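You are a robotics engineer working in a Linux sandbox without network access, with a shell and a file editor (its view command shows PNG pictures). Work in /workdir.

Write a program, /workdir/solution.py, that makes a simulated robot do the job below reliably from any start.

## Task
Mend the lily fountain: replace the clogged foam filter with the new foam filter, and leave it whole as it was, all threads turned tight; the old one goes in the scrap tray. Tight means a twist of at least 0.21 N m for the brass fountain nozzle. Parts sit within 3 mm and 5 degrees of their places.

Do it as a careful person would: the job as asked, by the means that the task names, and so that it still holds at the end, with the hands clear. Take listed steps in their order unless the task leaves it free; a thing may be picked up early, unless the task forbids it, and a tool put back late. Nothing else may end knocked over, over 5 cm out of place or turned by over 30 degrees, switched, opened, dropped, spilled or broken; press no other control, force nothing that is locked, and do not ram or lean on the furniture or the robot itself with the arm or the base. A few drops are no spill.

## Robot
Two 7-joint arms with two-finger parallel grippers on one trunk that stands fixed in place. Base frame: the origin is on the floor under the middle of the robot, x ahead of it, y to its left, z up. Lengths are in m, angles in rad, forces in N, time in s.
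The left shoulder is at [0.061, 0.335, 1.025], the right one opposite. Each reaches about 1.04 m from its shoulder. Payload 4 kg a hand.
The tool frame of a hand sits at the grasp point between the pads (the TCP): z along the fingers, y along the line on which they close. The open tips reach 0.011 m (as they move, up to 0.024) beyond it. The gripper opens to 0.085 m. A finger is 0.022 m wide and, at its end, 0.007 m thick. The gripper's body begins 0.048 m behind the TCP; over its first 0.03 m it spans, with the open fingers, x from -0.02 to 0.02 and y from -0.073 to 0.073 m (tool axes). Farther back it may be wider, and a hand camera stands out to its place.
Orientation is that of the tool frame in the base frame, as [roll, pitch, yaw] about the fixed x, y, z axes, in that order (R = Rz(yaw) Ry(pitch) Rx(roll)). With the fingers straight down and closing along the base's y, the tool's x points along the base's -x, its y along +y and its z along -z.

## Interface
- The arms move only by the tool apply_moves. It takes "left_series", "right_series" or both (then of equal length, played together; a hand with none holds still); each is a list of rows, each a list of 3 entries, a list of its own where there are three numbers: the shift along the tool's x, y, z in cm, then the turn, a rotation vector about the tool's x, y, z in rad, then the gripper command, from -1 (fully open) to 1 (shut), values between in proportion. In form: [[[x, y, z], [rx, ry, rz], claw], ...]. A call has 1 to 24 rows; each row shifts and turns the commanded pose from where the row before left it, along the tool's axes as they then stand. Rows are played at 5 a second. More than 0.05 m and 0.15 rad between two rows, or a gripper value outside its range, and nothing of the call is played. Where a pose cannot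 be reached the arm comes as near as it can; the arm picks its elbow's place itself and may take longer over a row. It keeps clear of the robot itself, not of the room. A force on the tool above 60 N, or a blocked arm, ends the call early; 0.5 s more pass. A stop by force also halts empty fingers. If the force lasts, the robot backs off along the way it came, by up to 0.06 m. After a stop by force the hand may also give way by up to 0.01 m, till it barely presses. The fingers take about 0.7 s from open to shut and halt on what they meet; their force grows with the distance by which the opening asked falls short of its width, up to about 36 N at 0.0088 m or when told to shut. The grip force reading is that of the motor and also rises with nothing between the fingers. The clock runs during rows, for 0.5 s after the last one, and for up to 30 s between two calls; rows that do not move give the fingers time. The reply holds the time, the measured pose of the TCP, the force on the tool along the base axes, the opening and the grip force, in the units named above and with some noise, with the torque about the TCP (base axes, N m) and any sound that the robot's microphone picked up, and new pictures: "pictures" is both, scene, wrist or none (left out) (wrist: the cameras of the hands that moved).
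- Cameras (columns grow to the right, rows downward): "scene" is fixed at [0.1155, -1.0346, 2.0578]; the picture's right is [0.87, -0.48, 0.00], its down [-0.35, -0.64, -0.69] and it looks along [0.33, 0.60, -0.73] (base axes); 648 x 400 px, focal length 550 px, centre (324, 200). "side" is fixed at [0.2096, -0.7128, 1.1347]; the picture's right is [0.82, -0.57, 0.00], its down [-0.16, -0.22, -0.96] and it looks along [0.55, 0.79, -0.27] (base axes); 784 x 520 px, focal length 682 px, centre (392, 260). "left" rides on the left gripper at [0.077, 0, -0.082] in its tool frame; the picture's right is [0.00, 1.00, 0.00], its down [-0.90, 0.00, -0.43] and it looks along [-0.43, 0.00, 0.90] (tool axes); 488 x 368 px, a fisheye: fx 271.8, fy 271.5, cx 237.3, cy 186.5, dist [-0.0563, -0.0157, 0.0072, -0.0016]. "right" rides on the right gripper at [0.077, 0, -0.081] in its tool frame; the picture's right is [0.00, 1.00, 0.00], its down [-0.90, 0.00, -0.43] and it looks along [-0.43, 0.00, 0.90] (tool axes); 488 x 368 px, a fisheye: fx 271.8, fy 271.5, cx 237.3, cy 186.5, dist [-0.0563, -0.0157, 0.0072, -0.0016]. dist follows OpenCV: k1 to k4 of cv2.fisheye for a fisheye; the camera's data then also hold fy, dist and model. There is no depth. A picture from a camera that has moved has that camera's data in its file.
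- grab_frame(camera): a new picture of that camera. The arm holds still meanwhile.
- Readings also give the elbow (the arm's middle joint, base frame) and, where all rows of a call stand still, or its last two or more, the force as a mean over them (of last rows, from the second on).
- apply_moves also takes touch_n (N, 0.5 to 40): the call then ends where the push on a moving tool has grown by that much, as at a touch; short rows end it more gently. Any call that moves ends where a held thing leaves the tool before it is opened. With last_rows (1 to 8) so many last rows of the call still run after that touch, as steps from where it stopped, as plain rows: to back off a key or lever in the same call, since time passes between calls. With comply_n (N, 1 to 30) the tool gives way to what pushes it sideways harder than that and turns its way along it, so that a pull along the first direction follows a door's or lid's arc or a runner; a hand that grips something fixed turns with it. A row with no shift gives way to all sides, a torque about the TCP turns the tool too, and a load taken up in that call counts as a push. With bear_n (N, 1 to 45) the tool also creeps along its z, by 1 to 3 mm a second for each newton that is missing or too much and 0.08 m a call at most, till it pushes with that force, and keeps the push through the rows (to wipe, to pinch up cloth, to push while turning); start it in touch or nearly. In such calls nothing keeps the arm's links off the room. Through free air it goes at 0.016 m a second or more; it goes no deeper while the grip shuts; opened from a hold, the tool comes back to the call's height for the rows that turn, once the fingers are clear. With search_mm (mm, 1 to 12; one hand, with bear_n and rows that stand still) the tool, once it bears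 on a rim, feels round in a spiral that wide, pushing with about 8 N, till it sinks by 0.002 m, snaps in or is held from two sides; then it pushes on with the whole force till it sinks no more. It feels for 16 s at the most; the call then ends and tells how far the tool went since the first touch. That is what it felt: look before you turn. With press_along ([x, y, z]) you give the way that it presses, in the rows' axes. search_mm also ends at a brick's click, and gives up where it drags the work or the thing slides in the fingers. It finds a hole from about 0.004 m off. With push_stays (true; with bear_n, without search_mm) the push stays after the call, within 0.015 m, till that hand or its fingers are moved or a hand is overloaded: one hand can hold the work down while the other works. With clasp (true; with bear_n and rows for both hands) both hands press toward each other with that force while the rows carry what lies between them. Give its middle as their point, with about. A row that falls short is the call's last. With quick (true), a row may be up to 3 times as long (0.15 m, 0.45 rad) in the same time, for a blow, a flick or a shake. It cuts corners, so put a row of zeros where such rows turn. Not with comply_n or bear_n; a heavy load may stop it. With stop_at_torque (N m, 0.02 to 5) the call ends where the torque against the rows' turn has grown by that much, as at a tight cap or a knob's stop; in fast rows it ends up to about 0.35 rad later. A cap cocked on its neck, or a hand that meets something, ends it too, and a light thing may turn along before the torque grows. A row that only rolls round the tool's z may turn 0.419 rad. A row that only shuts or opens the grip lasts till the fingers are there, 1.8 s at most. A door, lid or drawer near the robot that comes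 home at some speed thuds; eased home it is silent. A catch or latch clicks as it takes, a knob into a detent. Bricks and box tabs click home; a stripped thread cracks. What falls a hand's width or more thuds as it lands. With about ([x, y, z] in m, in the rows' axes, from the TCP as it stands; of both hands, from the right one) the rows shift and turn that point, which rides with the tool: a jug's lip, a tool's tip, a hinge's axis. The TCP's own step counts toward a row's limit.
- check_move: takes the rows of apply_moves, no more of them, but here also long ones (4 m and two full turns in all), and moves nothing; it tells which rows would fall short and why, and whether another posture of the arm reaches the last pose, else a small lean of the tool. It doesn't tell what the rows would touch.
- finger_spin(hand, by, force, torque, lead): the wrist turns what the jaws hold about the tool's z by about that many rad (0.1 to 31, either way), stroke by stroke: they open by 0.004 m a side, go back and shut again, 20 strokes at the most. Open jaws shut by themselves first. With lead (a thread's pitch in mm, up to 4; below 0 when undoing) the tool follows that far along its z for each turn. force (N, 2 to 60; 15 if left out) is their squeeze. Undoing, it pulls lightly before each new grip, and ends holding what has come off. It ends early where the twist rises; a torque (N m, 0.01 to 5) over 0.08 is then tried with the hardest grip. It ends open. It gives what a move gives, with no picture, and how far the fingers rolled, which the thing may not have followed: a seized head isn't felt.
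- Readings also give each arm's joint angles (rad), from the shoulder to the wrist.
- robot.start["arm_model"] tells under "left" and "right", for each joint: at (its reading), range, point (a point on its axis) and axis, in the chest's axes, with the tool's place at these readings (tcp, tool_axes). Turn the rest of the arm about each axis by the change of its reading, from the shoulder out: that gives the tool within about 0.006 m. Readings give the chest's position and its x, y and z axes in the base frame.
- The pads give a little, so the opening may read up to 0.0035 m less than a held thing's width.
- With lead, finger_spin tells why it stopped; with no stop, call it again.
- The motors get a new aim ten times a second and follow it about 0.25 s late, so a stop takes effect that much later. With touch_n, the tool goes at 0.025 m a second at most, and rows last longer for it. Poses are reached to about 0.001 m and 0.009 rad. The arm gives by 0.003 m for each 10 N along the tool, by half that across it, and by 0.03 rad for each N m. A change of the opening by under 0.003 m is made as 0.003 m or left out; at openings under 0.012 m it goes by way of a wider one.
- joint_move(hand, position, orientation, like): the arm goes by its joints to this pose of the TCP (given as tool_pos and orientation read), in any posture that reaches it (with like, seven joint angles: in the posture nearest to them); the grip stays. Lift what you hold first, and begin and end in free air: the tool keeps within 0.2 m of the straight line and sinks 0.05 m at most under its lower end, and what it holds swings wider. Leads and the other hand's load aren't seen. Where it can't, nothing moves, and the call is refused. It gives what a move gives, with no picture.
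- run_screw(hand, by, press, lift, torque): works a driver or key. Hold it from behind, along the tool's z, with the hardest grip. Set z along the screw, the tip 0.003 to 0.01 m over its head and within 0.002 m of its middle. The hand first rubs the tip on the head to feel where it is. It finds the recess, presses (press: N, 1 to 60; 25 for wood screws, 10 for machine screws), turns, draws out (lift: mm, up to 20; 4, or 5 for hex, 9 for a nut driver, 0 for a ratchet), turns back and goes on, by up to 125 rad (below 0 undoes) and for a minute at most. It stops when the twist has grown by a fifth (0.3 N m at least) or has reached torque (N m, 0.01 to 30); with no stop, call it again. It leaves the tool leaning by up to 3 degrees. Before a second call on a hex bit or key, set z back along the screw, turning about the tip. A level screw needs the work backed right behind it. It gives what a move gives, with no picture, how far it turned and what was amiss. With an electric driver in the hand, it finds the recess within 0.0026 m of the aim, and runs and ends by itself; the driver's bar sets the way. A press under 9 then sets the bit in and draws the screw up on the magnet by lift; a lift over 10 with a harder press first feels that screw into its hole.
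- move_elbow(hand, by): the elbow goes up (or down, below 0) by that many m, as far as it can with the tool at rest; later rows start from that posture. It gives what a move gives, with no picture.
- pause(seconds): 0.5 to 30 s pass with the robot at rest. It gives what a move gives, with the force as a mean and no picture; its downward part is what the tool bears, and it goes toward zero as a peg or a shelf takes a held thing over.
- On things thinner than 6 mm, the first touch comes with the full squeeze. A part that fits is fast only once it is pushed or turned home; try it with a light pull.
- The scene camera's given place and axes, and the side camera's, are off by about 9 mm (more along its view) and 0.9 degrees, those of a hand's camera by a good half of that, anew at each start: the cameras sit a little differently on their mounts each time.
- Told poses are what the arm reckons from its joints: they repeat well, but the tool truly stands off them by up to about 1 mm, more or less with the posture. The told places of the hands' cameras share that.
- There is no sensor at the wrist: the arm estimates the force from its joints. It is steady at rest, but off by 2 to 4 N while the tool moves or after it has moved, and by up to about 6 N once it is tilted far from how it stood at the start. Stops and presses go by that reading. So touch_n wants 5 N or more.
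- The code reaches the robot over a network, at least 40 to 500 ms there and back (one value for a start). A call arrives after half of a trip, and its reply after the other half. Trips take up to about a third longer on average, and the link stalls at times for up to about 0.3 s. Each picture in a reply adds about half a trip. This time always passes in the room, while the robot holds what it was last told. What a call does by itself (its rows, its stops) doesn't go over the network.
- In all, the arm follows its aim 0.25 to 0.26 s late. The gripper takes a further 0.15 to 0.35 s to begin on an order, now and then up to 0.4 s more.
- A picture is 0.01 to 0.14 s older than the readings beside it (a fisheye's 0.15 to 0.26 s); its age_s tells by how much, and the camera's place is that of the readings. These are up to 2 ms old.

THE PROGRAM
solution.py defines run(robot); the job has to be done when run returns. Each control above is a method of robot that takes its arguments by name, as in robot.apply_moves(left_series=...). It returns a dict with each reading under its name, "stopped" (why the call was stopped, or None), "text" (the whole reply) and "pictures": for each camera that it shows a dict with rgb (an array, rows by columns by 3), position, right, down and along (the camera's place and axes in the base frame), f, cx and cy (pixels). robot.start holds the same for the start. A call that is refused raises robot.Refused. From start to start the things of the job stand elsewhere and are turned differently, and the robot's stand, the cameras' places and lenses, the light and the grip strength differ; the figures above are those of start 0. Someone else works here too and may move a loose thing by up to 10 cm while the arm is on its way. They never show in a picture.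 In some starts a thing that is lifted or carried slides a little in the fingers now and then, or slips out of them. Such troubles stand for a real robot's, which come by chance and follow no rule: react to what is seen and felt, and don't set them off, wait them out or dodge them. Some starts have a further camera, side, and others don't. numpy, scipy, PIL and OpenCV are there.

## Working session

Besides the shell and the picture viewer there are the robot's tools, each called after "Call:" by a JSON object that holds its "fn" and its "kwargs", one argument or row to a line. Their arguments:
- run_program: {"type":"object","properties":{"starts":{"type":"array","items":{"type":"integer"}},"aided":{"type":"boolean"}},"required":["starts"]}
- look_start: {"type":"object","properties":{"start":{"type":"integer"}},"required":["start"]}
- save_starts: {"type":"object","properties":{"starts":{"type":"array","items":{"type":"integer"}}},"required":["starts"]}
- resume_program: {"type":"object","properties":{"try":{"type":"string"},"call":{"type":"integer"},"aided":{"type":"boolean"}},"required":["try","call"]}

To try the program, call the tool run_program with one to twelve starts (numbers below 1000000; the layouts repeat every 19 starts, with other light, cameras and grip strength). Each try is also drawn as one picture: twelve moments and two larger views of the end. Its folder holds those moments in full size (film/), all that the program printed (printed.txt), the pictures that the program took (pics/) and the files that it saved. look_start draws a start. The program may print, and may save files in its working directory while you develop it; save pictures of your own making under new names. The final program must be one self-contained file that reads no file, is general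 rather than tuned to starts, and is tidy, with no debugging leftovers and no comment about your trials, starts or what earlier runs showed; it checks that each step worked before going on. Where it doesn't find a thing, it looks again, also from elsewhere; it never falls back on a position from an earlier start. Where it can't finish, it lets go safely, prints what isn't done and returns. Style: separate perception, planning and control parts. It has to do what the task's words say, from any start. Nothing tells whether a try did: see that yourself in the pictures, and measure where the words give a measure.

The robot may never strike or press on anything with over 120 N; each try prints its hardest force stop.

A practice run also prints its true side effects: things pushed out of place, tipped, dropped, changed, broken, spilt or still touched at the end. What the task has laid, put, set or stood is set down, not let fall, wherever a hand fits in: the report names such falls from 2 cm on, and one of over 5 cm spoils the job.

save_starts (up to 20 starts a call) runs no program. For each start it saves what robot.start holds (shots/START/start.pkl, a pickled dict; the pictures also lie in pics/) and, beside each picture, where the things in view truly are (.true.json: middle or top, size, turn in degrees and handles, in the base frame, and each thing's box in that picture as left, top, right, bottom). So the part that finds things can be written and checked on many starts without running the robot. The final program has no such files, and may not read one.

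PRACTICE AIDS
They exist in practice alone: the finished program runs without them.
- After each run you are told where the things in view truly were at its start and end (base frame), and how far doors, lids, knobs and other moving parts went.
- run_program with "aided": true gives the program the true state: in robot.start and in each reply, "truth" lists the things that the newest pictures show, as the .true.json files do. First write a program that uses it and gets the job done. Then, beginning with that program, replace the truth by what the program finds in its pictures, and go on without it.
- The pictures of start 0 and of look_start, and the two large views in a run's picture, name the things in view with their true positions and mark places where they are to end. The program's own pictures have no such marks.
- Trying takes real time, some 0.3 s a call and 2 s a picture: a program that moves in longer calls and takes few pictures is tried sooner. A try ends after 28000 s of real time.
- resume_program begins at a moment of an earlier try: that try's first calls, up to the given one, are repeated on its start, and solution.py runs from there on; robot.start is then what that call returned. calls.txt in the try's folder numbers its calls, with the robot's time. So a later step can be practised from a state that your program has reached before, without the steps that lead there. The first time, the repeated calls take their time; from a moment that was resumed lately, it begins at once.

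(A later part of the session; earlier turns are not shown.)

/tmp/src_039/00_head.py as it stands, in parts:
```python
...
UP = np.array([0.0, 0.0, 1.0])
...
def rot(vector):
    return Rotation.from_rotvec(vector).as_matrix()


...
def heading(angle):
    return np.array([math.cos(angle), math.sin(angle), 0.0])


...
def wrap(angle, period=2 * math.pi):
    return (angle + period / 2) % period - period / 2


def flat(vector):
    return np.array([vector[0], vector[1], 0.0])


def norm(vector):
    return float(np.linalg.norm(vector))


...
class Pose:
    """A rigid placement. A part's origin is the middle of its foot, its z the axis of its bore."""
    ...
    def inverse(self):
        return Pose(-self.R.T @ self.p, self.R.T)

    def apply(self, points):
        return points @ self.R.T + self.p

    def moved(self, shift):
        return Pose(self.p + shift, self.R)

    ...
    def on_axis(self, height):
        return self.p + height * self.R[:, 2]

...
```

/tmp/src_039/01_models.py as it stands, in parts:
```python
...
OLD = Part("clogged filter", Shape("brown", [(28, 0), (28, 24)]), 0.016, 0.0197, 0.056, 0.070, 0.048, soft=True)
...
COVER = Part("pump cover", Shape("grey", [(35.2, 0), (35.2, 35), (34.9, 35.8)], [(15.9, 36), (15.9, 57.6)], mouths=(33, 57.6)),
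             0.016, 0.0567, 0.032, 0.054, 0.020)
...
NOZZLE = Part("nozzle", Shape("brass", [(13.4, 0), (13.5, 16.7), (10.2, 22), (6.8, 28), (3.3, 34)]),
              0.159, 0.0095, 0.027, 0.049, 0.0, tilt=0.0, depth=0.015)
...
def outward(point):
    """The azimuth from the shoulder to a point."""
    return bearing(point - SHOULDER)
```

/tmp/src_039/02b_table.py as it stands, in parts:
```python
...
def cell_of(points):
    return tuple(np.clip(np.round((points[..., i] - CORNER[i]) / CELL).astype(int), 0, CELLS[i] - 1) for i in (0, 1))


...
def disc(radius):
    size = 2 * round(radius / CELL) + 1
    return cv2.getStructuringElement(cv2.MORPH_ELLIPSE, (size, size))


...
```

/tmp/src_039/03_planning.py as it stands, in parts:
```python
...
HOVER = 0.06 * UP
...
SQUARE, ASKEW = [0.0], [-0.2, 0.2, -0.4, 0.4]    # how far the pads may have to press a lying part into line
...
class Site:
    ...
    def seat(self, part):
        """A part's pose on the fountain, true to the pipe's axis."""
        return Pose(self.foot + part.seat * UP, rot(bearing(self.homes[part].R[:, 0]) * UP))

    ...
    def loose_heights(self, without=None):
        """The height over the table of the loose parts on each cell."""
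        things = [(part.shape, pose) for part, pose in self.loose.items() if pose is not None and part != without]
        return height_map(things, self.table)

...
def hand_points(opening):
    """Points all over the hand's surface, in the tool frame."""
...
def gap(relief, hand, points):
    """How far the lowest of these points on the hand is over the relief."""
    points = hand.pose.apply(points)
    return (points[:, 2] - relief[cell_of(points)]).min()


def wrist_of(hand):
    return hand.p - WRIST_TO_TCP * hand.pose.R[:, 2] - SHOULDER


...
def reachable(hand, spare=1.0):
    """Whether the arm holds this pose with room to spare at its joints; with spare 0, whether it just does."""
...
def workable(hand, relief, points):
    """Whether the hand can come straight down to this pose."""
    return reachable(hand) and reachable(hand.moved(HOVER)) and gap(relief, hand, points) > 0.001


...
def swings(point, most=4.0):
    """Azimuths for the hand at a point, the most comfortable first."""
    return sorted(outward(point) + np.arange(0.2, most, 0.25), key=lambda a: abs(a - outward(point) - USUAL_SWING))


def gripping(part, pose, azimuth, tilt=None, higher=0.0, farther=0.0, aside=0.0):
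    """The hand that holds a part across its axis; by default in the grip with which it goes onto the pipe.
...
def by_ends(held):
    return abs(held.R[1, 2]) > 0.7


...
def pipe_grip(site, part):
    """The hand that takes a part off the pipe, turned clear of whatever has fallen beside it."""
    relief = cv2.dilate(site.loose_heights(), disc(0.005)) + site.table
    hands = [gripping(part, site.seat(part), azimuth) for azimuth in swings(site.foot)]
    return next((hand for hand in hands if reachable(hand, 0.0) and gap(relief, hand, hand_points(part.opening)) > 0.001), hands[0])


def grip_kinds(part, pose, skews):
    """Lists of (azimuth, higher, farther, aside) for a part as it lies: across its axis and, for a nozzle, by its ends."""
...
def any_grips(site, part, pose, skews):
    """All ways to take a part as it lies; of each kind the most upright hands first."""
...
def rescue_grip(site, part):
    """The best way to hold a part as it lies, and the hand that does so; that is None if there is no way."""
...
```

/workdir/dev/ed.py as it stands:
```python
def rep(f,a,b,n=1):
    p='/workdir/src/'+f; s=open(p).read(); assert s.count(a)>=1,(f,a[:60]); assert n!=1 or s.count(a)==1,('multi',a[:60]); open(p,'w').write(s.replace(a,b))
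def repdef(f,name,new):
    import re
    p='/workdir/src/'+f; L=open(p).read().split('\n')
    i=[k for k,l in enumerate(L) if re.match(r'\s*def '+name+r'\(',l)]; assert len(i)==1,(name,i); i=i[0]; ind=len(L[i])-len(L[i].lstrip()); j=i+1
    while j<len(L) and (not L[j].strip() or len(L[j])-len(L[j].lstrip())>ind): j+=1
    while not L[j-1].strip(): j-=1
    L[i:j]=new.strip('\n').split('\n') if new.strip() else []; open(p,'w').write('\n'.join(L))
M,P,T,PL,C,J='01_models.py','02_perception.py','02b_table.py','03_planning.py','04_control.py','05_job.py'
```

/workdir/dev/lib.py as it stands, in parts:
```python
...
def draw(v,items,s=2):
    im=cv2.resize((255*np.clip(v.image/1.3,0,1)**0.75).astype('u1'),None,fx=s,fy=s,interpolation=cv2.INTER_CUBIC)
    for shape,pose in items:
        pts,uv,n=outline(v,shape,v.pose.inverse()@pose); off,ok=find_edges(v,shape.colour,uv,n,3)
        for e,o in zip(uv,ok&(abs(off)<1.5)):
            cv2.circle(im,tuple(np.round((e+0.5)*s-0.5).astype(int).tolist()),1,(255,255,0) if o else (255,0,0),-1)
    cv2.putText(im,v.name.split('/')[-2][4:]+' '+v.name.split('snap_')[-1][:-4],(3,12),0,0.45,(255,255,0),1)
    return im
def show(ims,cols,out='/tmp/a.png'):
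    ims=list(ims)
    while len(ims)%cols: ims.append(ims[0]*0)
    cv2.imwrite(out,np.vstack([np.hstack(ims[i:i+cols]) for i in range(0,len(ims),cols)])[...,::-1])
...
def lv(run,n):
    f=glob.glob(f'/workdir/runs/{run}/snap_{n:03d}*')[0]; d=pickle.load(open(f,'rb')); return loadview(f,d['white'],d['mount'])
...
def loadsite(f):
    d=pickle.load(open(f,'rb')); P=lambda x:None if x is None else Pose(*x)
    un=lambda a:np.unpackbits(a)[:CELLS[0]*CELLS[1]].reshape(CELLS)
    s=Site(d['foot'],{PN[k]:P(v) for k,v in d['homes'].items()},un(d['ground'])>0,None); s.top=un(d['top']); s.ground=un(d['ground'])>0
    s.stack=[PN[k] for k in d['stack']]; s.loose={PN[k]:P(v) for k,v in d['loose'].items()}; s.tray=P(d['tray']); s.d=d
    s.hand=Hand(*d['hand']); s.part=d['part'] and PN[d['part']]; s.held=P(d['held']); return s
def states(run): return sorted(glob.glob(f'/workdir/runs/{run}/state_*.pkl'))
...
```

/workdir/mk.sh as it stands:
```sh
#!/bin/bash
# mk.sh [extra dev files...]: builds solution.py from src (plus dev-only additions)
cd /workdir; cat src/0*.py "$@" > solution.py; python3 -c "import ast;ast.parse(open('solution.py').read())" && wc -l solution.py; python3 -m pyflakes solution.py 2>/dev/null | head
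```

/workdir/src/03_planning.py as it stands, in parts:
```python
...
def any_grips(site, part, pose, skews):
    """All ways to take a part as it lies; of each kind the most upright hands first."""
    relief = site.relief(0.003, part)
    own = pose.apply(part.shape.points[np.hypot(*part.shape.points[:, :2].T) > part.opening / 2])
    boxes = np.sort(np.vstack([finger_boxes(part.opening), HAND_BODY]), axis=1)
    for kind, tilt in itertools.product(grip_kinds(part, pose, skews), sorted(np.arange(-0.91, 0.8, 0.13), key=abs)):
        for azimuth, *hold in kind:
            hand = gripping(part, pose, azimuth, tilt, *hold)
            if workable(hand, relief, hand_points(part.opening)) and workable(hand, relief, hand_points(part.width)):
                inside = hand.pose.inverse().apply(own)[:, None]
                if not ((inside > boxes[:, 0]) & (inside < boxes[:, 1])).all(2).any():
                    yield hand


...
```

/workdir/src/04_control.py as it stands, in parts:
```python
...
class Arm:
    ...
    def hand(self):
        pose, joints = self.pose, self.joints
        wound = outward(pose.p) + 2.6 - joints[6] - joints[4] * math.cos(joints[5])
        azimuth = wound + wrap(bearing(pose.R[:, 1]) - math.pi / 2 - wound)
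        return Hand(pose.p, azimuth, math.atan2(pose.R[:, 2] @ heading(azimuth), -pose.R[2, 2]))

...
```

```bash
cd /workdir; sed -n 312,340p runs/040_start3/log.txt | cut -c1-260; ls runs/040_start3 | grep -i "still_there\|refit" | tail -8; cat dev/lib.py | head -60
```

```text
  =step STEP call 312 hold None stack ['clogg'] loose {'new f': [706.0, 408.0, 739.0], 'nozzl': [715.0, 178.0, 772.0], 'small': [598.0, 0.0, 739.0], 'large': [841.0, 441.0, 739.0], 'pump ': [820.0, 260.0, 739.0]}
#313 540s reach_over_pipe>grip 1 [0.7508, 0.1833, 0.9141] F [0.5, 0.1, -0.2] w 0.0707 0.0 q [ 0.   1.  -0.6  1.   0.7  1.1  2.3] 
#314 543s travel>follow 10 [0.7071, 0.1338, 0.8407] F [-1.2, 0.4, 1.7] w 0.0707 0.1 q [ 0.4  0.8 -0.1  1.7  1.6  0.5  1.1] 
   snap 83 reach_over_pipe
     fit in fountain_stayed: sup 0.97 d [0.4 0.2 1.5]
  =fountain_stayed True [-0.1  0.3 -1.1]
#317 547s creep>follow 5 12 [0.7115, 0.1349, 0.802] F [-1.8, -0.8, 3.1] w 0.0707 0.5 q [ 0.4  0.9 -0.1  1.7  1.8  0.5  0.9] stopped in row 5 : the force on the tool changed by as much as was asked; the commanded pose now lies on the row's line, as far along as
#318 549s creep>shift 4 [0.7115, 0.135, 0.8612] F [-1.0, -0.1, 1.3] w 0.0707 0.1 q [ 0.4  0.8 -0.1  1.7  1.5  0.5  1.2] 
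  !step Failure('something is in the way of the hand')
#319 553s travel>follow 18 [0.5007, 0.3603, 1.0806] F [0.2, 0.6, 0.6] w 0.0707 0.1 q [-0.6  0.3 -0.7  1.5  0.2  1.3  2.7] 
   snap 84 look_past_load
#322 558s travel>follow 10 [0.49, 0.1212, 1.0904] F [-0.6, -0.3, -0.4] w 0.0707 0.0 q [-0.   0.4 -0.8  1.4  0.4  1.4  2.4] 
   snap 85 look_past_load
#325 562s travel>follow 10 [0.4488, -0.12, 1.0789] F [-0.6, 0.3, -1.7] w 0.0707 0.0 q [ 0.6  0.7 -0.7  0.9  0.6  1.6  2.2] 
   snap 86 look_past_load
     fit in take_stock: sup 0.95 d [1.2 0.7 0. ]
     fit in take_stock: sup 0.99 d [-0.  0.  0.]
     fit in take_stock: sup 1.00 d [0.4 0.3 0. ]
     fit in take_stock: sup 0.80 d [-0.1 -0.2  0. ]
  =step STEP call 327 hold None stack ['clogg'] loose {'new f': [706.0, 408.0, 739.0], 'nozzl': [715.0, 178.0, 772.0], 'small': [598.0, 0.0, 739.0], 'large': [841.0, 441.0, 739.0], 'pump ': [820.0, 260.0, 739.0]}
#328 570s travel>follow 24 [0.7088, 0.1336, 0.841] F [-0.7, -0.9, 1.7] w 0.0707 0.2 q [ 0.4  0.8 -0.1  1.7  1.6  0.5  1.1] 
   snap 87 reach_over_pipe
     fit in fountain_stayed: sup 0.96 d [0.2 0.2 1.3]
  =fountain_stayed True [-0.1  0.3 -1.1]
#331 575s creep>follow 5 12 [0.7106, 0.1354, 0.802] F [-1.7, -1.1, 2.6] w 0.0707 0.3 q [ 0.4  0.9 -0.1  1.7  1.8  0.5  0.9] stopped in row 5 : the force on the tool changed by as much as was asked; the commanded pose now lies on the row's line, as far along as
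#332 576s creep>shift 4 [0.7104, 0.1351, 0.861] F [-1.0, -0.8, 1.2] w 0.0707 0.1 q [ 0.4  0.8 -0.1  1.7  1.6  0.5  1.2] 
  !step Failure('something is in the way of the hand')
#333 580s travel>follow 18 [0.5006, 0.3602, 1.0805] F [0.1, 0.8, -0.1] w 0.0707 0.0 q [-0.6  0.3 -0.7  1.5  0.2  1.3  2.7] 
   snap 88 look_past_load
snap_034_refit_left.pkl
snap_065_refit_left.pkl
snap_076_refit_left.pkl
import pickle,glob,time,sys
for _f in sorted(glob.glob('/workdir/src/0[0-3]*.py')): exec(compile(open(_f).read(),_f,'exec'))
KEY={SMALL:'small lily',LARGE:'large lily',COVER:'pump cover',OLD:'clogged',NEW:'new foam',NOZZLE:'nozzle','basin':'basin','tray':'scrap'}
BY={'small':SMALL,'large':LARGE,'cover':COVER,'old':OLD,'new':NEW,'nozzle':NOZZLE}
def loadview(f,white=None,mount=np.zeros(6)):
    d=pickle.load(open(f,'rb')); r=d['rep']
    if white is None: white=table_white(d['pic']['rgb'])
    v=View(d['pic'],Pose(np.array(r['left_tool_pos']),Rotation.from_euler('xyz',r['left_orientation']).as_matrix()),r['left_gripper_width'],white,mount)
    v.truth={k:t for k in KEY for t in d['truth'] or [] if KEY[k] in t['name']}; v.name=f; v.white=white; return v
def tpose(v,k):
    t=v.truth[k]; return Pose(np.array(t['centre'])-(0.171 if k=='basin' else k.shape.height)/2*UP,rot(UP*math.radians(t['yaw'])))
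def draw(v,items,s=2):
    im=cv2.resize((255*np.clip(v.image/1.3,0,1)**0.75).astype('u1'),None,fx=s,fy=s,interpolation=cv2.INTER_CUBIC)
    for shape,pose in items:
        pts,uv,n=outline(v,shape,v.pose.inverse()@pose); off,ok=find_edges(v,shape.colour,uv,n,3)
        for e,o in zip(uv,ok&(abs(off)<1.5)):
            cv2.circle(im,tuple(np.round((e+0.5)*s-0.5).astype(int).tolist()),1,(255,255,0) if o else (255,0,0),-1)
    cv2.putText(im,v.name.split('/')[-2][4:]+' '+v.name.split('snap_')[-1][:-4],(3,12),0,0.45,(255,255,0),1)
    return im
def show(ims,cols,out='/tmp/a.png'):
    ims=list(ims)
    while len(ims)%cols: ims.append(ims[0]*0)
    cv2.imwrite(out,np.vstack([np.hstack(ims[i:i+cols]) for i in range(0,len(ims),cols)])[...,::-1])
RUNS=sorted(glob.glob('/workdir/runs/008*')+glob.glob('/workdir/runs/009*'))
np.set_printoptions(precision=1,suppress=True,linewidth=200)
def lv(run,n):
    f=glob.glob(f'/workdir/runs/{run}/snap_{n:03d}*')[0]; d=pickle.load(open(f,'rb')); return loadview(f,d['white'],d['mount'])
def tfull(v,p):
    t=v.truth[p]; return Pose(np.array(t['centre'])-p.shape.height/2*UP,rot(UP*math.radians(t['yaw'])))
PN={p.name:p for p in (NEW,*FOUND)}
def loadsite(f):
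    d=pickle.load(open(f,'rb')); P=lambda x:None if x is None else Pose(*x)
    un=lambda a:np.unpackbits(a)[:CELLS[0]*CELLS[1]].reshape(CELLS)
    s=Site(d['foot'],{PN[k]:P(v) for k,v in d['homes'].items()},un(d['ground'])>0,None); s.top=un(d['top']); s.ground=un(d['ground'])>0
    s.stack=[PN[k] for k in d['stack']]; s.loose={PN[k]:P(v) for k,v in d['loose'].items()}; s.tray=P(d['tray']); s.d=d
    s.hand=Hand(*d['hand']); s.part=d['part'] and PN[d['part']]; s.held=P(d['held']); return s
def states(run): return sorted(glob.glob(f'/workdir/runs/{run}/state_*.pkl'))
def sitemap(s):
    h=s.heights(); im=np.dstack([np.clip(h/0.2,0,1)**0.5*255,s.ground*90,s.top*90]).astype('u1'); return np.ascontiguousarray(im[::-1,::-1][100:420,100:620])
```

```bash
cd /workdir; cat > /tmp/v1.py <<'EOF'
exec(open('/workdir/dev/lib.py').read())
s=loadsite('/workdir/runs/040_start3/state_312.pkl')
h=pipe_grip(s,OLD); print(h, h.azimuth-outward(s.foot))
print('nozzle',s.loose[NOZZLE].p-s.foot, s.loose[NOZZLE].R[:,2])
s.last[NOZZLE]=s.loose[NOZZLE].p
print(rescue_grip(s,NOZZLE)[1])
relief = cv2.dilate(s.loose_heights(), disc(0.005)) + s.table
for a in swings(s.foot):
    hh=gripping(OLD,s.seat(OLD),a); print(round(a-outward(s.foot),2),reachable(hh,0.0),round(gap(relief,hh,hand_points(OLD.opening))*1000,1))
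ims=[draw(lv('040_start3',n),[(NOZZLE.shape,s.loose[NOZZLE])],1) for n in (79,80,82,83)]
show(ims,2)
EOF
python3 /tmp/v1.py
```

```text
Hand(p=array([0.7, 0.1, 0.8]), azimuth=np.float64(0.1523383670198734), tilt=0.75) 0.45
nozzle [0. 0. 0.] [-0.9 -0.3 -0.1]
None
0.45 True -23.4
0.7 True -23.4
0.2 True -23.4
0.95 True -23.4
1.2 True -18.4
1.45 True -8.4
1.7 False 22.4
1.95 False 22.4
2.2 False 22.4
2.45 False 22.4
2.7 False -8.4
2.95 False -18.4
3.2 False -23.4
3.45 False -23.4
3.7 False -23.4
3.95 False -23.4
```

View /tmp/a.png

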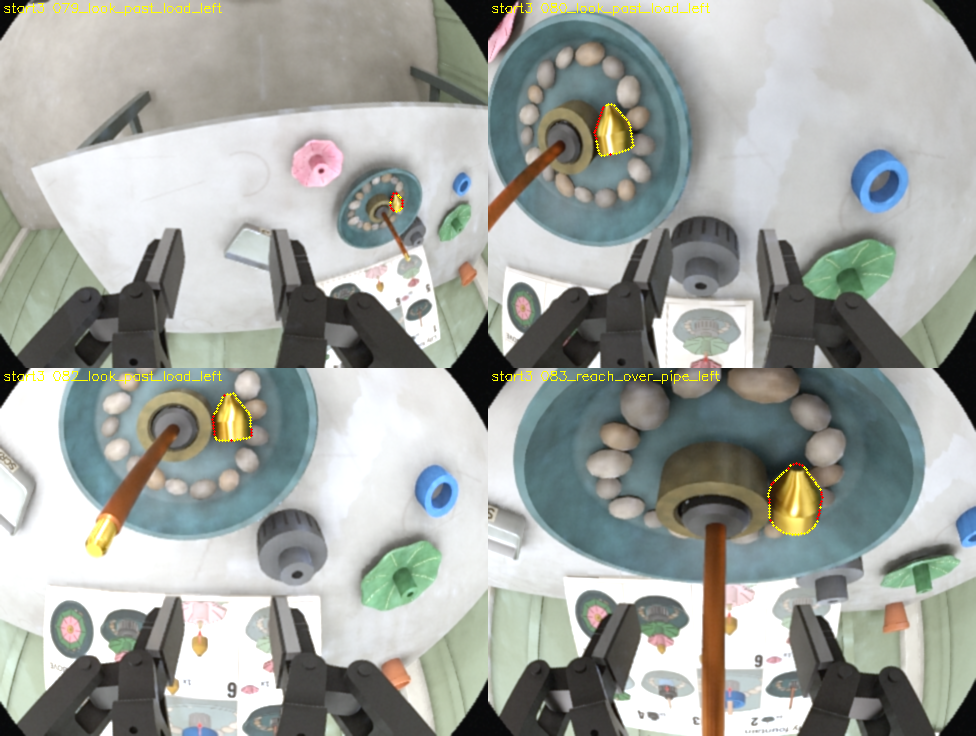

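```bash
cd /workdir; cat > /tmp/v2.py <<'EOF'
exec(open('/workdir/dev/lib.py').read())
np.set_printoptions(precision=3)
s=loadsite('/workdir/runs/040_start3/state_312.pkl')
pose=s.loose[NOZZLE]; part=NOZZLE
print(pose.on_axis(0.017)-s.foot)
relief=s.relief(0.003,part)
kinds=grip_kinds(part,pose,SQUARE)
for az,*hold in kinds[2]:
    sw=az-outward(pose.p)
    if not 0<sw<6.2 or hold[1]<0: continue
    for tilt in np.arange(-0.91,0.8,0.13):
        h=gripping(part,pose,az,tilt,*hold)
        print(f'{sw:.2f} {tilt:.2f}',reachable(h),reachable(h,0.0),reachable(h.moved(HOVER)),round(gap(relief,h,hand_points(part.opening))*1000,1),round(gap(relief,h,hand_points(part.width))*1000,1), round(norm(wrist_of(h)),3))
EOF
python3 /tmp/v2.py
```

```text
[-0.013  0.038  0.03 ]
2.10 -0.91 True True True -4.1 -4.5 0.571
2.10 -0.78 True True True 0.6 -6.0 0.574
2.10 -0.65 True True True 4.9 -7.6 0.581
2.10 -0.52 True True True -10.1 -10.1 0.591
2.10 -0.39 True True True -24.3 -24.3 0.605
2.10 -0.26 True True True -25.7 -25.7 0.622
2.10 -0.13 True True True -41.7 -41.7 0.641
2.10 0.00 True True True -46.7 -46.7 0.662
2.10 0.13 True True True -54.7 -54.7 0.684
2.10 0.26 True True True -83.5 -83.5 0.708
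2.10 0.39 False True False -89.0 -89.0 0.732
2.10 0.52 False False False -90.9 -90.9 0.756
2.10 0.65 False False False -91.6 -91.6 0.779
2.10 0.78 False False False -91.4 -91.4 0.802
5.24 -0.91 False False False -90.4 -90.4 0.824
5.24 -0.78 False False False -91.4 -91.4 0.802
5.24 -0.65 False False False -91.6 -91.6 0.779
5.24 -0.52 False False False -90.9 -90.9 0.756
5.24 -0.39 False False False -89.0 -89.0 0.732
5.24 -0.26 True True True -83.5 -83.5 0.708
5.24 -0.13 True True True -54.7 -54.7 0.684
5.24 0.00 True True True -46.7 -46.7 0.662
5.24 0.13 True True True -41.5 -41.5 0.641
5.24 0.26 True True True 14.5 -12.4 0.622
5.24 0.39 False False False 15.6 -10.8 0.605
5.24 0.52 False False False 9.0 -9.2 0.591
5.24 0.65 False False False 4.9 -7.6 0.581
5.24 0.78 False False False 0.6 -6.0 0.574
```

```bash
cd /workdir; ls dev; cat dev/resume.py 2>/dev/null | head -30; sed -n 1,172p src/02b_table.py | sed -n 95,172p
```

```text
aided1.py
arm0.py
askew.py
askew2.py
base.py
burn.py
cal0.npy
cal0.py
cal1.pkl
cal2.pkl
cal3.pkl
cam.py
colstat.py
core.py
cov.py
drops.json
drops_old.json
e1.py
e2.py
e3.py
e4.py
e5.py
e6.py
e7.py
e8.py
ed.py
ev.sh
findall.py
glare.py
groups.py
inhand.py
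jam.py
lib.py
mont.py
moves.py
phantom.py
plain.py
plan.py
posture.py
prof.pkl
prof.py
reach.py
rect.py
sheet.py
slots0.py
slots1.py
slots2.py
stay.py
stay2.py
still.py
t1.py
t2.py
t3.py
t4.py
t5.py
t6.py
t7.py
top.py
wrap.py
yaw.py
        if scores.max() > best_score:
            best, best_score = Pose(places[scores.argmax()], rot(turn * UP)), scores.max()
    return best


def likely_middles(views, shape, table, credit):
    """Believable points to which patches of a shape's colour lead, those on which most views agree first."""
    points = crossings(views, shape.colour)
    for view in views:
        points += [view.pose.p + ray * (table + shape.height / 2 - view.pose.p[2]) / ray[2]
                   for ray in view.patches(shape.colour) if ray[2] < -0.25]
    points = [point for point in points if credit[cell_of(point)] and -0.015 < point[2] - table < 0.21]
    middles = []
    for point in sorted(points, key=lambda point: -sum(norm(point - other) < 0.012 for other in points)):
        if all(norm(point - middle) > 0.018 for middle in middles):
            middles.append(point)
    return middles


def bore_shows(views, shape, pose):
    """How plainly the views show a dark, round bore where this pose has its mouth, from 0 to 1."""
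    if shape.mouths is None:
        return 0.0
    around = np.array([heading(k * math.pi / 12) for k in range(24)])
    total = 0.0
    for view in views:
        sight = view.pose.p - pose.p
        facing = pose.R[:, 2] @ sight / norm(sight)
        if not -0.7 < facing < 0.4:
            mouth = shape.mouths[int(facing > 0)] * UP
            inner, outer = sample(view.chroma[2], view.project(pose.apply(mouth + np.array([0.0025 * around, 0.011 * around]))))
            total += ramp(np.log(outer.min() / np.median(inner)), 0.05, 0.3)
    return total / len(views)


def find_part(views, part, table, credit, hints=()):
    """The likely poses of a loose part, however it lies, each with the share of its outline that fits; the best first.

    That share is scaled by the credit of the part's cell.
    """
    shape, over = part.shape, rot([math.pi, 0, 0])
    turns = [np.eye(3), over] + [rot(lean * math.pi / 4 * heading(k * math.pi / 4)) for lean in (1, 2, 3) for k in range(8)]

    def lowest(pose):
        return pose.apply(shape.points)[:, 2].min() - table

    def merit(result):
        """A squat part's outline is much the same at two leans and either way up, so other signs count too."""
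        pose, support = result
        stance = 0.04 * (abs(pose.R[2, 2]) > 0.99) + 0.06 * (pose.R[2, 2] > 0)
        sunk = 20 * min(lowest(pose) + 0.003, 0)
        return support * credit[cell_of(pose.p)] * (1 + 0.6 * bore_shows(views, shape, pose)) + stance + sunk

    def ranked(fits):
        return sorted(((pose, support) for pose, support in fits if credit[cell_of(pose.p)] and -0.008 < lowest(pose) < 0.18),
                      key=merit, reverse=True)

    fits = [fit_lobes(views, shape, hint, 0.005, 0.2) for hint in hints]
    for middle in likely_middles(views, shape, table, credit)[:5]:
        rough = ranked(fit(views, shape, Pose(middle - shape.bulk * turn[:, 2], turn), 0.01, 0.3, spans=(14, 8, 4)) for turn in turns)
        guesses = [pose for pose, _ in rough[:3]] + [pose @ Pose(2 * shape.bulk * UP, over) for pose, _ in rough[:1]]
        fits += ranked(fit_lobes(views, shape, pose, 0.005, 0.2) for pose in guesses)[:1]
    found = []
    for pose, support in ranked(fits):
        if part in (OLD, NEW) and pose.lean > math.pi / 2:    # a filter's two ends are alike
            pose = pose @ Pose(shape.height * UP, over)
        if all(norm(pose.p - other.p) > 0.05 for other, _ in found):
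            found.append((pose, support * credit[cell_of(pose.p)]))
    return found


def find_basin(views, near, reach):
    """The foot of the basin within reach of a point on the table, or None."""
    steps = np.arange(-reach, reach + 1e-6, 0.03)
    fits = [fit(views, BASIN, Pose(near + (x, y, 0)), (0.02, 0.02, 0)) for x in steps for y in steps]
    pose, support = max(fits, key=lambda result: result[1])
    return pose.p if support > 0.25 else None
```

```bash
cd /workdir; cat > /tmp/e3.py <<'EOF'
exec(open('/workdir/dev/ed.py').read())
rep(PL,"""            if workable(hand, relief, hand_points(part.opening)) and workable(hand, relief, hand_points(part.width)):
""","""            width = part.shape.height if by_ends(hand.pose.inverse() @ pose) else part.width
            if workable(hand, relief, hand_points(part.opening)) and workable(hand, relief, hand_points(width)):
""")
EOF
python3 /tmp/e3.py; cat > /tmp/v3.py <<'EOF'
exec(open('/workdir/dev/lib.py').read())
np.set_printoptions(precision=3)
s=loadsite('/workdir/runs/040_start3/state_312.pkl')
way,h=rescue_grip(s,NOZZLE); print(h, h and h.azimuth-outward(h.p))
# how often is there a grip for a nozzle lying in the basin, by stack height
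rng=np.random.default_rng(0)
import glob
for f in ('/workdir/runs/040_start3/state_312.pkl',states('040_start0')[0],states('040_start15')[0]):
  s=loadsite(f); s.loose={}
  for stack in ([OLD,COVER],[OLD],[]):
    s.stack=stack; ok=0; N=16
    for k in range(N):
        a=rng.uniform(0,6.28); r=rng.uniform(0.042,0.07) if len(stack)<2 else rng.uniform(0.05,0.07); d=a+math.pi/2*rng.choice([-1,1])+rng.normal()*0.5
        R=rot(d*UP)@rot([0,math.pi/2+rng.normal()*0.2,0]); mid=s.foot+r*heading(a)+rng.uniform(0.024,0.04)*UP
        s.loose[NOZZLE]=Pose(mid-0.017*R[:,2],R); ok+=rescue_grip(s,NOZZLE)[1] is not None
    print(f.split('/')[3],len(stack),ok,'/',N,flush=True)
EOF
time python3 /tmp/v3.py
```

```text
Hand(p=array([0.698, 0.177, 0.786]), azimuth=5.008477853859931, tilt=np.float64(0.2599999999999999)) 5.25148137057338
040_start3 2 9 / 16
040_start3 1 6 / 16
040_start3 0 8 / 16
040_start0 2 6 / 16
040_start0 1 7 / 16
040_start0 0 7 / 16
040_start15 2 7 / 16
040_start15 1 14 / 16
040_start15 0 9 / 16
real	0m42.969s
user	0m42.422s
sys	0m0.154s
```

```bash
cd /workdir; cat > /tmp/v4.py <<'EOF'
exec(open('/workdir/dev/lib.py').read())
np.set_printoptions(precision=3)
rng=np.random.default_rng(0)
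s=loadsite(states('040_start0')[0]); s.loose={}; s.stack=[OLD]
for k in range(20):
    a=rng.uniform(0,6.28); r=rng.uniform(0.042,0.07); rel=math.pi/2*rng.choice([-1,1])+rng.normal()*0.5; d=a+rel
    R=rot(d*UP)@rot([0,math.pi/2+rng.normal()*0.2,0]); z=rng.uniform(0.024,0.04); mid=s.foot+r*heading(a)+z*UP
    pose=s.loose[NOZZLE]=Pose(mid-0.017*R[:,2],R); h=rescue_grip(s,NOZZLE)[1]
    if h is None:
        relief=s.relief(0.003,NOZZLE); best=[]
        for ki,kind in enumerate(grip_kinds(NOZZLE,pose,SQUARE+ASKEW)):
            b=(-99,)
            for (az,*hold),tilt in itertools.product(kind,np.arange(-0.91,0.8,0.13)):
                hh=gripping(NOZZLE,pose,az,tilt,*hold)
                if reachable(hh) and reachable(hh.moved(HOVER)):
                    g=min(gap(relief,hh,hand_points(w)) for w in (0.049,0.034 if ki==2 else 0.027))*1000
                    if g>b[0]:
                        w=0.049 if gap(relief,hh,hand_points(0.049))*1000==g else 0.034 if ki==2 else 0.027
                        P=hh.pose.apply(hand_points(w)); i=(P[:,2]-relief[cell_of(P)]).argmin()
                        b=(round(g,1),round(tilt,2),round(az-outward(pose.p),1),'r',round(norm(flat(P[i]-s.foot))*1000),'tool z',round(hand_points(w)[i][2]*1000))
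            best.append(b)
        print(f'a {wrap(a-outward(s.foot)):.1f} r {r*1000:.0f} rel {rel:.1f} z {z*1000:.0f} lean {pose.lean:.2f}', next(any_grips(s,NOZZLE,pose,SQUARE+ASKEW),None) is not None, [tuple(float(x) if not isinstance(x,str) else x for x in b) for b in (best[0],best[-1])])
EOF
time python3 /tmp/v4.py
```

```text
a 0.6 r 66 rel 0.9 z 38 lean 1.42 False [(-13.6, -0.39, 1.9, 'r', 89.0, 'tool z', 20.0), (-10.6, -0.13, 2.9, 'r', 93.0, 'tool z', 22.0)]
a -1.4 r 60 rel 1.1 z 26 lean 1.53 False [(-15.8, -0.13, 5.6, 'r', 89.0, 'tool z', 20.0), (-4.3, 0.13, 1.7, 'r', 80.0, 'tool z', 20.0)]
a 2.8 r 58 rel -0.8 z 29 lean 1.84 False [(0.6, 0.26, 5.5, 'r', 82.0, 'tool z', 20.0), (-4.2, -0.13, 3.4, 'r', 87.0, 'tool z', 20.0)]
a -0.8 r 49 rel -1.6 z 29 lean 1.70 False [(-15.4, 0.39, 1.2, 'r', 32.0, 'tool z', 20.0), (-47.6, 0.0, 2.4, 'r', 5.0, 'tool z', -77.0)]
a -2.9 r 69 rel -0.7 z 39 lean 1.31 False [(-8.1, -0.52, 3.1, 'r', 90.0, 'tool z', 12.0), (-10.2, -0.13, 1.1, 'r', 92.0, 'tool z', 22.0)]
a -2.8 r 63 rel -1.5 z 31 lean 1.44 False [(-18.0, 0.13, 1.6, 'r', 90.0, 'tool z', 20.0), (-0.0, 0.0, 0.5, 'r', 80.0, 'tool z', 22.0)]
a -1.1 r 62 rel -1.3 z 36 lean 1.69 False [(-10.1, 0.0, 1.3, 'r', 90.0, 'tool z', 20.0), (-12.0, 0.0, 5.8, 'r', 90.0, 'tool z', 20.0)]
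a 0.1 r 69 rel 2.4 z 39 lean 1.48 False [(-13.7, -0.26, 2.5, 'r', 7.0, 'tool z', -114.0), (-36.8, 0.13, 0.5, 'r', 5.0, 'tool z', -85.0)]
a 1.5 r 69 rel -1.5 z 32 lean 1.45 False [(-18.5, 0.0, 0.3, 'r', 93.0, 'tool z', 23.0), (-4.9, 0.13, 4.6, 'r', 89.0, 'tool z', 12.0)]
a 2.0 r 64 rel -1.7 z 31 lean 1.36 False [(-19.6, 0.0, 3.0, 'r', 89.0, 'tool z', 23.0), (-0.1, 0.0, 5.0, 'r', 84.0, 'tool z', 20.0)]
a 0.1 r 43 rel 1.9 z 24 lean 1.12 False [(-87.2, -0.13, 2.4, 'r', 5.0, 'tool z', -48.0), (-57.2, -0.13, 3.6, 'r', 1.0, 'tool z', -77.0)]
real	0m11.149s
user	0m11.099s
sys	0m0.115s
```

```bash
cd /workdir; echo '{}' > dev/drops.json; ./mk.sh; cp solution.py cand_041.py; awk 'length>140' solution.py | wc -l
```

```text
1930 solution.py
0
```

Call:
{"fn": "run_program", "kwargs": {
  "starts": [405,406,407,408,409,410,411,412,413,414,415,416]
}}

```text
start 405: the program ran to its end; ended at 822 s after 399 calls; force stops 0; side effects: none; picture: runs/041_start405/film.png
truly, at the start (base frame, m): fountain basin middle [0.719, 0.105, 0.826], turned -90.0 degrees; new foam filter middle [0.691, 0.277, 0.752], turned -129.0 degrees; pump cover middle [0.719, 0.105, 0.785], turned -90.0 degrees; large lily dish middle [0.719, 0.105, 0.836], turned -90.0 degrees; small lily dish middle [0.719, 0.105, 0.879], turned -90.0 degrees; brass fountain nozzle middle [0.719, 0.105, 0.916], turned -90.0 degrees; scrap top [0.611, -0.104, 0.744], turned -74.0 degrees; scrap tray middle [0.611, -0.104, 0.751], turned -74.0 degrees
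truly, at the end (base frame, m): fountain basin middle [0.719, 0.105, 0.826], turned -90.0 degrees; new foam filter middle [0.718, 0.104, 0.768], turned -128.0 degrees; pump cover middle [0.718, 0.104, 0.785], turned -90.0 degrees; large lily dish middle [0.719, 0.104, 0.836], turned -90.0 degrees; small lily dish middle [0.718, 0.105, 0.879], turned -93.0 degrees; brass fountain nozzle middle [0.719, 0.105, 0.916], turned 21.0 degrees; clogged foam filter middle [0.613, -0.103, 0.756], turned -109.0 degrees; scrap top [0.611, -0.104, 0.744], turned -74.0 degrees; scrap tray middle [0.611, -0.104, 0.751], turned -74.0 degrees
The small dish has slipped out of the fingers.
The fountain is mended and the clogged filter is in the scrap tray.

start 406: the program ran to its end; ended at 736 s after 384 calls; force stops 0; side effects: none; picture: runs/041_start406/film.png
truly, at the start (base frame, m): fountain basin middle [0.581, 0.164, 0.826], turned -98.0 degrees; new foam filter middle [0.631, 0.357, 0.752], turned -43.0 degrees; pump cover middle [0.581, 0.164, 0.785], turned -98.0 degrees; large lily dish middle [0.581, 0.164, 0.836], turned -98.0 degrees; small lily dish middle [0.581, 0.164, 0.879], turned -98.0 degrees; brass fountain nozzle middle [0.581, 0.164, 0.916], turned -98.0 degrees; scrap top [0.562, -0.159, 0.744], turned -88.0 degrees; scrap tray middle [0.562, -0.159, 0.751], turned -88.0 degrees
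truly, at the end (base frame, m): fountain basin middle [0.581, 0.164, 0.826], turned -98.0 degrees; new foam filter middle [0.58, 0.164, 0.768], turned -67.0 degrees; pump cover middle [0.58, 0.164, 0.785], turned -98.0 degrees; large lily dish middle [0.58, 0.164, 0.836], turned -98.0 degrees; small lily dish middle [0.58, 0.164, 0.879], turned -98.0 degrees; brass fountain nozzle middle [0.581, 0.164, 0.916], turned 56.0 degrees; clogged foam filter middle [0.561, -0.158, 0.756], turned -124.0 degrees; scrap top [0.562, -0.159, 0.744], turned -88.0 degrees
The fountain is mended and the clogged filter is in the scrap tray.

start 407: the program ran to its end; ended at 595 s after 371 calls; force stops 0; side effects: none; picture: runs/041_start407/film.png
truly, at the start (base frame, m): fountain basin middle [0.535, 0.113, 0.826], turned -80.0 degrees; new foam filter middle [0.592, 0.412, 0.752], turned -14.0 degrees; pump cover middle [0.535, 0.113, 0.785], turned -80.0 degrees; large lily dish middle [0.535, 0.113, 0.836], turned -80.0 degrees; small lily dish middle [0.535, 0.113, 0.879], turned -80.0 degrees; brass fountain nozzle middle [0.535, 0.113, 0.916], turned -80.0 degrees; scrap top [0.502, -0.114, 0.744], turned -80.0 degrees; scrap tray middle [0.502, -0.114, 0.751], turned -80.0 degrees
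truly, at the end (base frame, m): fountain basin middle [0.535, 0.113, 0.826], turned -80.0 degrees; new foam filter middle [0.535, 0.113, 0.768], turned -42.0 degrees; pump cover middle [0.535, 0.113, 0.785], turned -80.0 degrees; large lily dish middle [0.535, 0.113, 0.836], turned -80.0 degrees; small lily dish middle [0.535, 0.113, 0.879], turned -79.0 degrees; brass fountain nozzle middle [0.535, 0.113, 0.916], turned -10.0 degrees; clogged foam filter middle [0.504, -0.115, 0.756], turned -97.0 degrees; scrap top [0.502, -0.114, 0.744], turned -80.0 degrees; scrap tray middle [0.502, -0.114, 0.751], turned -80.0 degrees
The fountain is mended and the clogged filter is in the scrap tray.

start 408: the program ran to its end; ended at 782 s after 446 calls; force stops 0; side effects: none; picture: runs/041_start408/film.png
truly, at the start (base frame, m): fountain basin middle [0.692, 0.1, 0.826], turned -71.0 degrees; new foam filter middle [0.583, 0.311, 0.752], turned 49.0 degrees; pump cover middle [0.692, 0.1, 0.785], turned -71.0 degrees; large lily dish middle [0.692, 0.1, 0.836], turned -71.0 degrees; small lily dish middle [0.692, 0.1, 0.879], turned -71.0 degrees; brass fountain nozzle middle [0.692, 0.1, 0.916], turned -71.0 degrees; scrap top [0.723, -0.137, 0.744], turned -87.0 degrees; scrap tray middle [0.723, -0.137, 0.751], turned -87.0 degrees
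truly, at the end (base frame, m): fountain basin middle [0.692, 0.1, 0.826], turned -71.0 degrees; new foam filter middle [0.691, 0.099, 0.768], turned 23.0 degrees; pump cover middle [0.692, 0.1, 0.785], turned -170.0 degrees; large lily dish middle [0.692, 0.1, 0.836], turned -71.0 degrees; small lily dish middle [0.692, 0.1, 0.879], turned -72.0 degrees; brass fountain nozzle middle [0.692, 0.1, 0.916], turned -1.0 degrees; clogged foam filter middle [0.722, -0.138, 0.756], turned -86.0 degrees; scrap top [0.723, -0.137, 0.744], turned -87.0 degrees
The fountain is mended and the clogged filter is in the scrap tray.

start 409: the program ran to its end; ended at 1230 s after 747 calls; force stops 0; side effects: none; picture: runs/041_start409/film.png
truly, at the start (base frame, m): fountain basin middle [0.655, 0.171, 0.826], turned -102.0 degrees; new foam filter middle [0.664, 0.346, 0.752], turned 112.0 degrees; pump cover middle [0.655, 0.171, 0.785], turned -102.0 degrees; large lily dish middle [0.655, 0.171, 0.836], turned -102.0 degrees; small lily dish middle [0.655, 0.171, 0.879], turned -102.0 degrees; brass fountain nozzle middle [0.655, 0.171, 0.916], turned -102.0 degrees; scrap top [0.545, -0.106, 0.744], turned -103.0 degrees; scrap tray middle [0.545, -0.106, 0.751], turned -103.0 degrees
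truly, at the end (base frame, m): fountain basin middle [0.655, 0.171, 0.826], turned -101.0 degrees; new foam filter middle [0.5, 0.219, 0.752], turned 108.0 degrees; pump cover middle [0.559, 0.04, 0.769], turned -138.0 degrees; large lily dish middle [0.699, -0.021, 0.762], turned -114.0 degrees; small lily dish middle [0.558, 0.32, 0.76], turned -86.0 degrees; brass fountain nozzle middle [0.739, 0.249, 0.752], turned -117.0 degrees; clogged foam filter middle [0.545, -0.108, 0.756], turned -128.0 degrees; scrap top [0.545, -0.106, 0.744], turned -103.0 degrees; scrap tray middle [0.545, -0.106, 0.751], turned -103.0 degrees
The nozzle has slipped out of the fingers.
Trying again: the nozzle can't be reached.
Trying again: the nozzle can't be reached.
Trying again: the nozzle can't be reached.
Trying again: the nozzle can't be reached.
Trying again: the nozzle can't be reached.
The work had to stop: the nozzle can't be reached.
Not done: the new filter isn't on the fountain; the pump cover isn't on the fountain; the large dish isn't on the fountain; the small dish isn't on the fountain; the nozzle isn't on the fountain; the nozzle isn't screwed tight.

start 410: the program ran to its end; ended at 663 s after 375 calls; force stops 0; side effects: none; picture: runs/041_start410/film.png
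truly, at the start (base frame, m): fountain basin middle [0.582, 0.135, 0.826], turned -38.0 degrees; new foam filter middle [0.618, 0.365, 0.752], turned 109.0 degrees; pump cover middle [0.582, 0.135, 0.785], turned -38.0 degrees; large lily dish middle [0.582, 0.135, 0.836], turned -38.0 degrees; small lily dish middle [0.582, 0.135, 0.879], turned -38.0 degrees; brass fountain nozzle middle [0.582, 0.135, 0.916], turned -38.0 degrees; scrap top [0.652, -0.116, 0.744], turned -104.0 degrees; scrap tray middle [0.652, -0.116, 0.751], turned -104.0 degrees
truly, at the end (base frame, m): fountain basin middle [0.582, 0.135, 0.826], turned -38.0 degrees; new foam filter middle [0.581, 0.135, 0.768], turned 80.0 degrees; pump cover middle [0.582, 0.136, 0.785], turned 3.0 degrees; large lily dish middle [0.582, 0.135, 0.836], turned -37.0 degrees; small lily dish middle [0.582, 0.135, 0.879], turned -37.0 degrees; brass fountain nozzle middle [0.582, 0.135, 0.916], turned 82.0 degrees; clogged foam filter middle [0.651, -0.112, 0.756], turned -54.0 degrees; scrap top [0.652, -0.116, 0.744], turned -104.0 degrees
The fountain is mended and the clogged filter is in the scrap tray.

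start 411: the program ran to its end; ended at 667 s after 409 calls; force stops 0; side effects: none; picture: runs/041_start411/film.png
truly, at the start (base frame, m): fountain basin middle [0.58, 0.153, 0.826], turned -104.0 degrees; new foam filter middle [0.473, 0.38, 0.752], turned 167.0 degrees; pump cover middle [0.58, 0.153, 0.785], turned -104.0 degrees; large lily dish middle [0.58, 0.153, 0.836], turned -104.0 degrees; small lily dish middle [0.58, 0.153, 0.879], turned -104.0 degrees; brass fountain nozzle middle [0.58, 0.153, 0.916], turned -104.0 degrees; scrap top [0.561, -0.118, 0.744], turned -94.0 degrees; scrap tray middle [0.561, -0.118, 0.751], turned -94.0 degrees
truly, at the end (base frame, m): fountain basin middle [0.58, 0.153, 0.826], turned -104.0 degrees; new foam filter middle [0.58, 0.154, 0.768], turned 111.0 degrees; pump cover middle [0.58, 0.153, 0.785], turned -103.0 degrees; large lily dish middle [0.581, 0.153, 0.836], turned -105.0 degrees; small lily dish middle [0.58, 0.153, 0.879], turned -104.0 degrees; brass fountain nozzle middle [0.58, 0.153, 0.916], turned 18.0 degrees; clogged foam filter middle [0.559, -0.115, 0.756], turned -126.0 degrees; scrap top [0.561, -0.118, 0.744], turned -94.0 degrees; scrap tray middle [0.561, -0.118, 0.751], turned -94.0 degrees
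The fountain is mended and the clogged filter is in the scrap tray.

start 412: the program ran to its end; ended at 688 s after 403 calls; force stops 0; side effects: none; picture: runs/041_start412/film.png
truly, at the start (base frame, m): fountain basin middle [0.599, 0.169, 0.826], turned -83.0 degrees; new foam filter middle [0.557, 0.448, 0.752], turned -46.0 degrees; pump cover middle [0.599, 0.169, 0.785], turned -83.0 degrees; large lily dish middle [0.599, 0.169, 0.836], turned -83.0 degrees; small lily dish middle [0.599, 0.169, 0.879], turned -83.0 degrees; brass fountain nozzle middle [0.599, 0.169, 0.916], turned -83.0 degrees; scrap top [0.61, -0.077, 0.744], turned -74.0 degrees
truly, at the end (base frame, m): fountain basin middle [0.599, 0.169, 0.826], turned -83.0 degrees; new foam filter middle [0.598, 0.169, 0.768], turned -74.0 degrees; pump cover middle [0.599, 0.169, 0.785], turned -83.0 degrees; large lily dish middle [0.599, 0.17, 0.836], turned -82.0 degrees; small lily dish middle [0.598, 0.169, 0.879], turned -84.0 degrees; brass fountain nozzle middle [0.599, 0.169, 0.916], turned 32.0 degrees; clogged foam filter middle [0.609, -0.076, 0.756], turned -102.0 degrees; scrap top [0.61, -0.077, 0.744], turned -74.0 degrees; scrap tray middle [0.61, -0.077, 0.751], turned -74.0 degrees
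The fountain is mended and the clogged filter is in the scrap tray.

start 413: the program ran to its end; ended at 693 s after 399 calls; force stops 0; side effects: none; picture: runs/041_start413/film.png
truly, at the start (base frame, m): fountain basin middle [0.58, 0.045, 0.826], turned -109.0 degrees; new foam filter middle [0.654, 0.25, 0.752], turned -17.0 degrees; pump cover middle [0.58, 0.045, 0.785], turned -109.0 degrees; large lily dish middle [0.58, 0.045, 0.836], turned -109.0 degrees; small lily dish middle [0.58, 0.045, 0.879], turned -109.0 degrees; brass fountain nozzle middle [0.58, 0.045, 0.916], turned -109.0 degrees; scrap top [0.581, -0.184, 0.744], turned -88.0 degrees; scrap tray middle [0.581, -0.184, 0.751], turned -88.0 degrees
truly, at the end (base frame, m): fountain basin middle [0.58, 0.045, 0.826], turned -109.0 degrees; pump cover middle [0.579, 0.045, 0.785], turned -109.0 degrees; large lily dish middle [0.58, 0.045, 0.836], turned -109.0 degrees; small lily dish middle [0.579, 0.044, 0.879], turned -111.0 degrees; brass fountain nozzle middle [0.58, 0.045, 0.916], turned 66.0 degrees; clogged foam filter middle [0.586, -0.181, 0.756], turned -124.0 degrees; scrap top [0.581, -0.184, 0.744], turned -88.0 degrees
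The fountain is mended and the clogged filter is in the scrap tray.

start 414: the program ran to its end; ended at 642 s after 421 calls; force stops 0; side effects: none; picture: runs/041_start414/film.png
truly, at the start (base frame, m): fountain basin middle [0.571, 0.135, 0.826], turned -116.0 degrees; new foam filter middle [0.659, 0.346, 0.752], turned -113.0 degrees; pump cover middle [0.571, 0.135, 0.785], turned -116.0 degrees; large lily dish middle [0.571, 0.135, 0.836], turned -116.0 degrees; small lily dish middle [0.571, 0.135, 0.879], turned -116.0 degrees; brass fountain nozzle middle [0.571, 0.135, 0.916], turned -116.0 degrees; scrap top [0.491, -0.091, 0.744], turned -93.0 degrees; scrap tray middle [0.491, -0.091, 0.751], turned -93.0 degrees
truly, at the end (base frame, m): fountain basin middle [0.571, 0.135, 0.826], turned -116.0 degrees; new foam filter middle [0.571, 0.135, 0.768], turned -134.0 degrees; pump cover middle [0.571, 0.135, 0.785], turned -96.0 degrees; large lily dish middle [0.57, 0.135, 0.836], turned -115.0 degrees; small lily dish middle [0.571, 0.135, 0.879], turned -115.0 degrees; brass fountain nozzle middle [0.571, 0.135, 0.916], turned -16.0 degrees; clogged foam filter middle [0.491, -0.094, 0.756], turned -139.0 degrees; scrap top [0.491, -0.091, 0.744], turned -93.0 degrees; scrap tray middle [0.491, -0.091, 0.751], turned -93.0 degrees
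The fountain is mended and the clogged filter is in the scrap tray.

start 415: the program ran to its end; ended at 704 s after 402 calls; force stops 0; side effects: none; picture: runs/041_start415/film.png
truly, at the start (base frame, m): fountain basin middle [0.499, 0.042, 0.826], turned -81.0 degrees; new foam filter middle [0.445, 0.299, 0.752], turned 89.0 degrees; pump cover middle [0.499, 0.042, 0.785], turned -81.0 degrees; large lily dish middle [0.499, 0.042, 0.836], turned -81.0 degrees; small lily dish middle [0.499, 0.042, 0.879], turned -81.0 degrees; brass fountain nozzle middle [0.499, 0.042, 0.916], turned -81.0 degrees; scrap top [0.533, -0.21, 0.744], turned -119.0 degrees; scrap tray middle [0.533, -0.21, 0.751], turned -119.0 degrees; lily fountain leaflet middle [0.75, 0.031, 0.873], turned -89.0 degrees
truly, at the end (base frame, m): fountain basin middle [0.499, 0.042, 0.826], turned -81.0 degrees; new foam filter middle [0.499, 0.042, 0.768], turned 36.0 degrees; pump cover middle [0.499, 0.041, 0.785], turned -81.0 degrees; large lily dish middle [0.5, 0.042, 0.836], turned -82.0 degrees; small lily dish middle [0.499, 0.042, 0.879], turned -81.0 degrees; brass fountain nozzle middle [0.499, 0.042, 0.916], turned -13.0 degrees; clogged foam filter middle [0.53, -0.21, 0.756], turned -97.0 degrees; scrap top [0.533, -0.21, 0.744], turned -119.0 degrees; lily fountain leaflet middle [0.75, 0.031, 0.873], turned -89.0 degrees
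The fountain is mended and the clogged filter is in the scrap tray.

start 416: the program ran to its end; ended at 830 s after 415 calls; force stops 0; side effects: none; picture: runs/041_start416/film.png
truly, at the start (base frame, m): fountain basin middle [0.576, 0.163, 0.826], turned -97.0 degrees; new foam filter middle [0.442, 0.367, 0.752], turned 77.0 degrees; pump cover middle [0.576, 0.163, 0.785], turned -97.0 degrees; large lily dish middle [0.576, 0.163, 0.836], turned -97.0 degrees; small lily dish middle [0.576, 0.163, 0.879], turned -97.0 degrees; brass fountain nozzle middle [0.576, 0.163, 0.916], turned -97.0 degrees; scrap top [0.516, -0.084, 0.744], turned -117.0 degrees; scrap tray middle [0.516, -0.084, 0.751], turned -117.0 degrees; lily fountain leaflet middle [0.864, 0.304, 0.873], turned -106.0 degrees
truly, at the end (base frame, m): fountain basin middle [0.575, 0.162, 0.826], turned -97.0 degrees; new foam filter middle [0.575, 0.162, 0.768], turned 22.0 degrees; pump cover middle [0.575, 0.162, 0.785], turned -98.0 degrees; large lily dish middle [0.576, 0.162, 0.836], turned -97.0 degrees; small lily dish middle [0.576, 0.162, 0.879], turned -99.0 degrees; brass fountain nozzle middle [0.575, 0.162, 0.916], turned 11.0 degrees; clogged foam filter middle [0.514, -0.082, 0.756], turned -121.0 degrees; scrap top [0.516, -0.084, 0.744], turned -117.0 degrees; scrap tray middle [0.516, -0.084, 0.751], turned -117.0 degrees
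The new filter has slipped out of the fingers.
The fountain is mended and the clogged filter is in the scrap tray.
```

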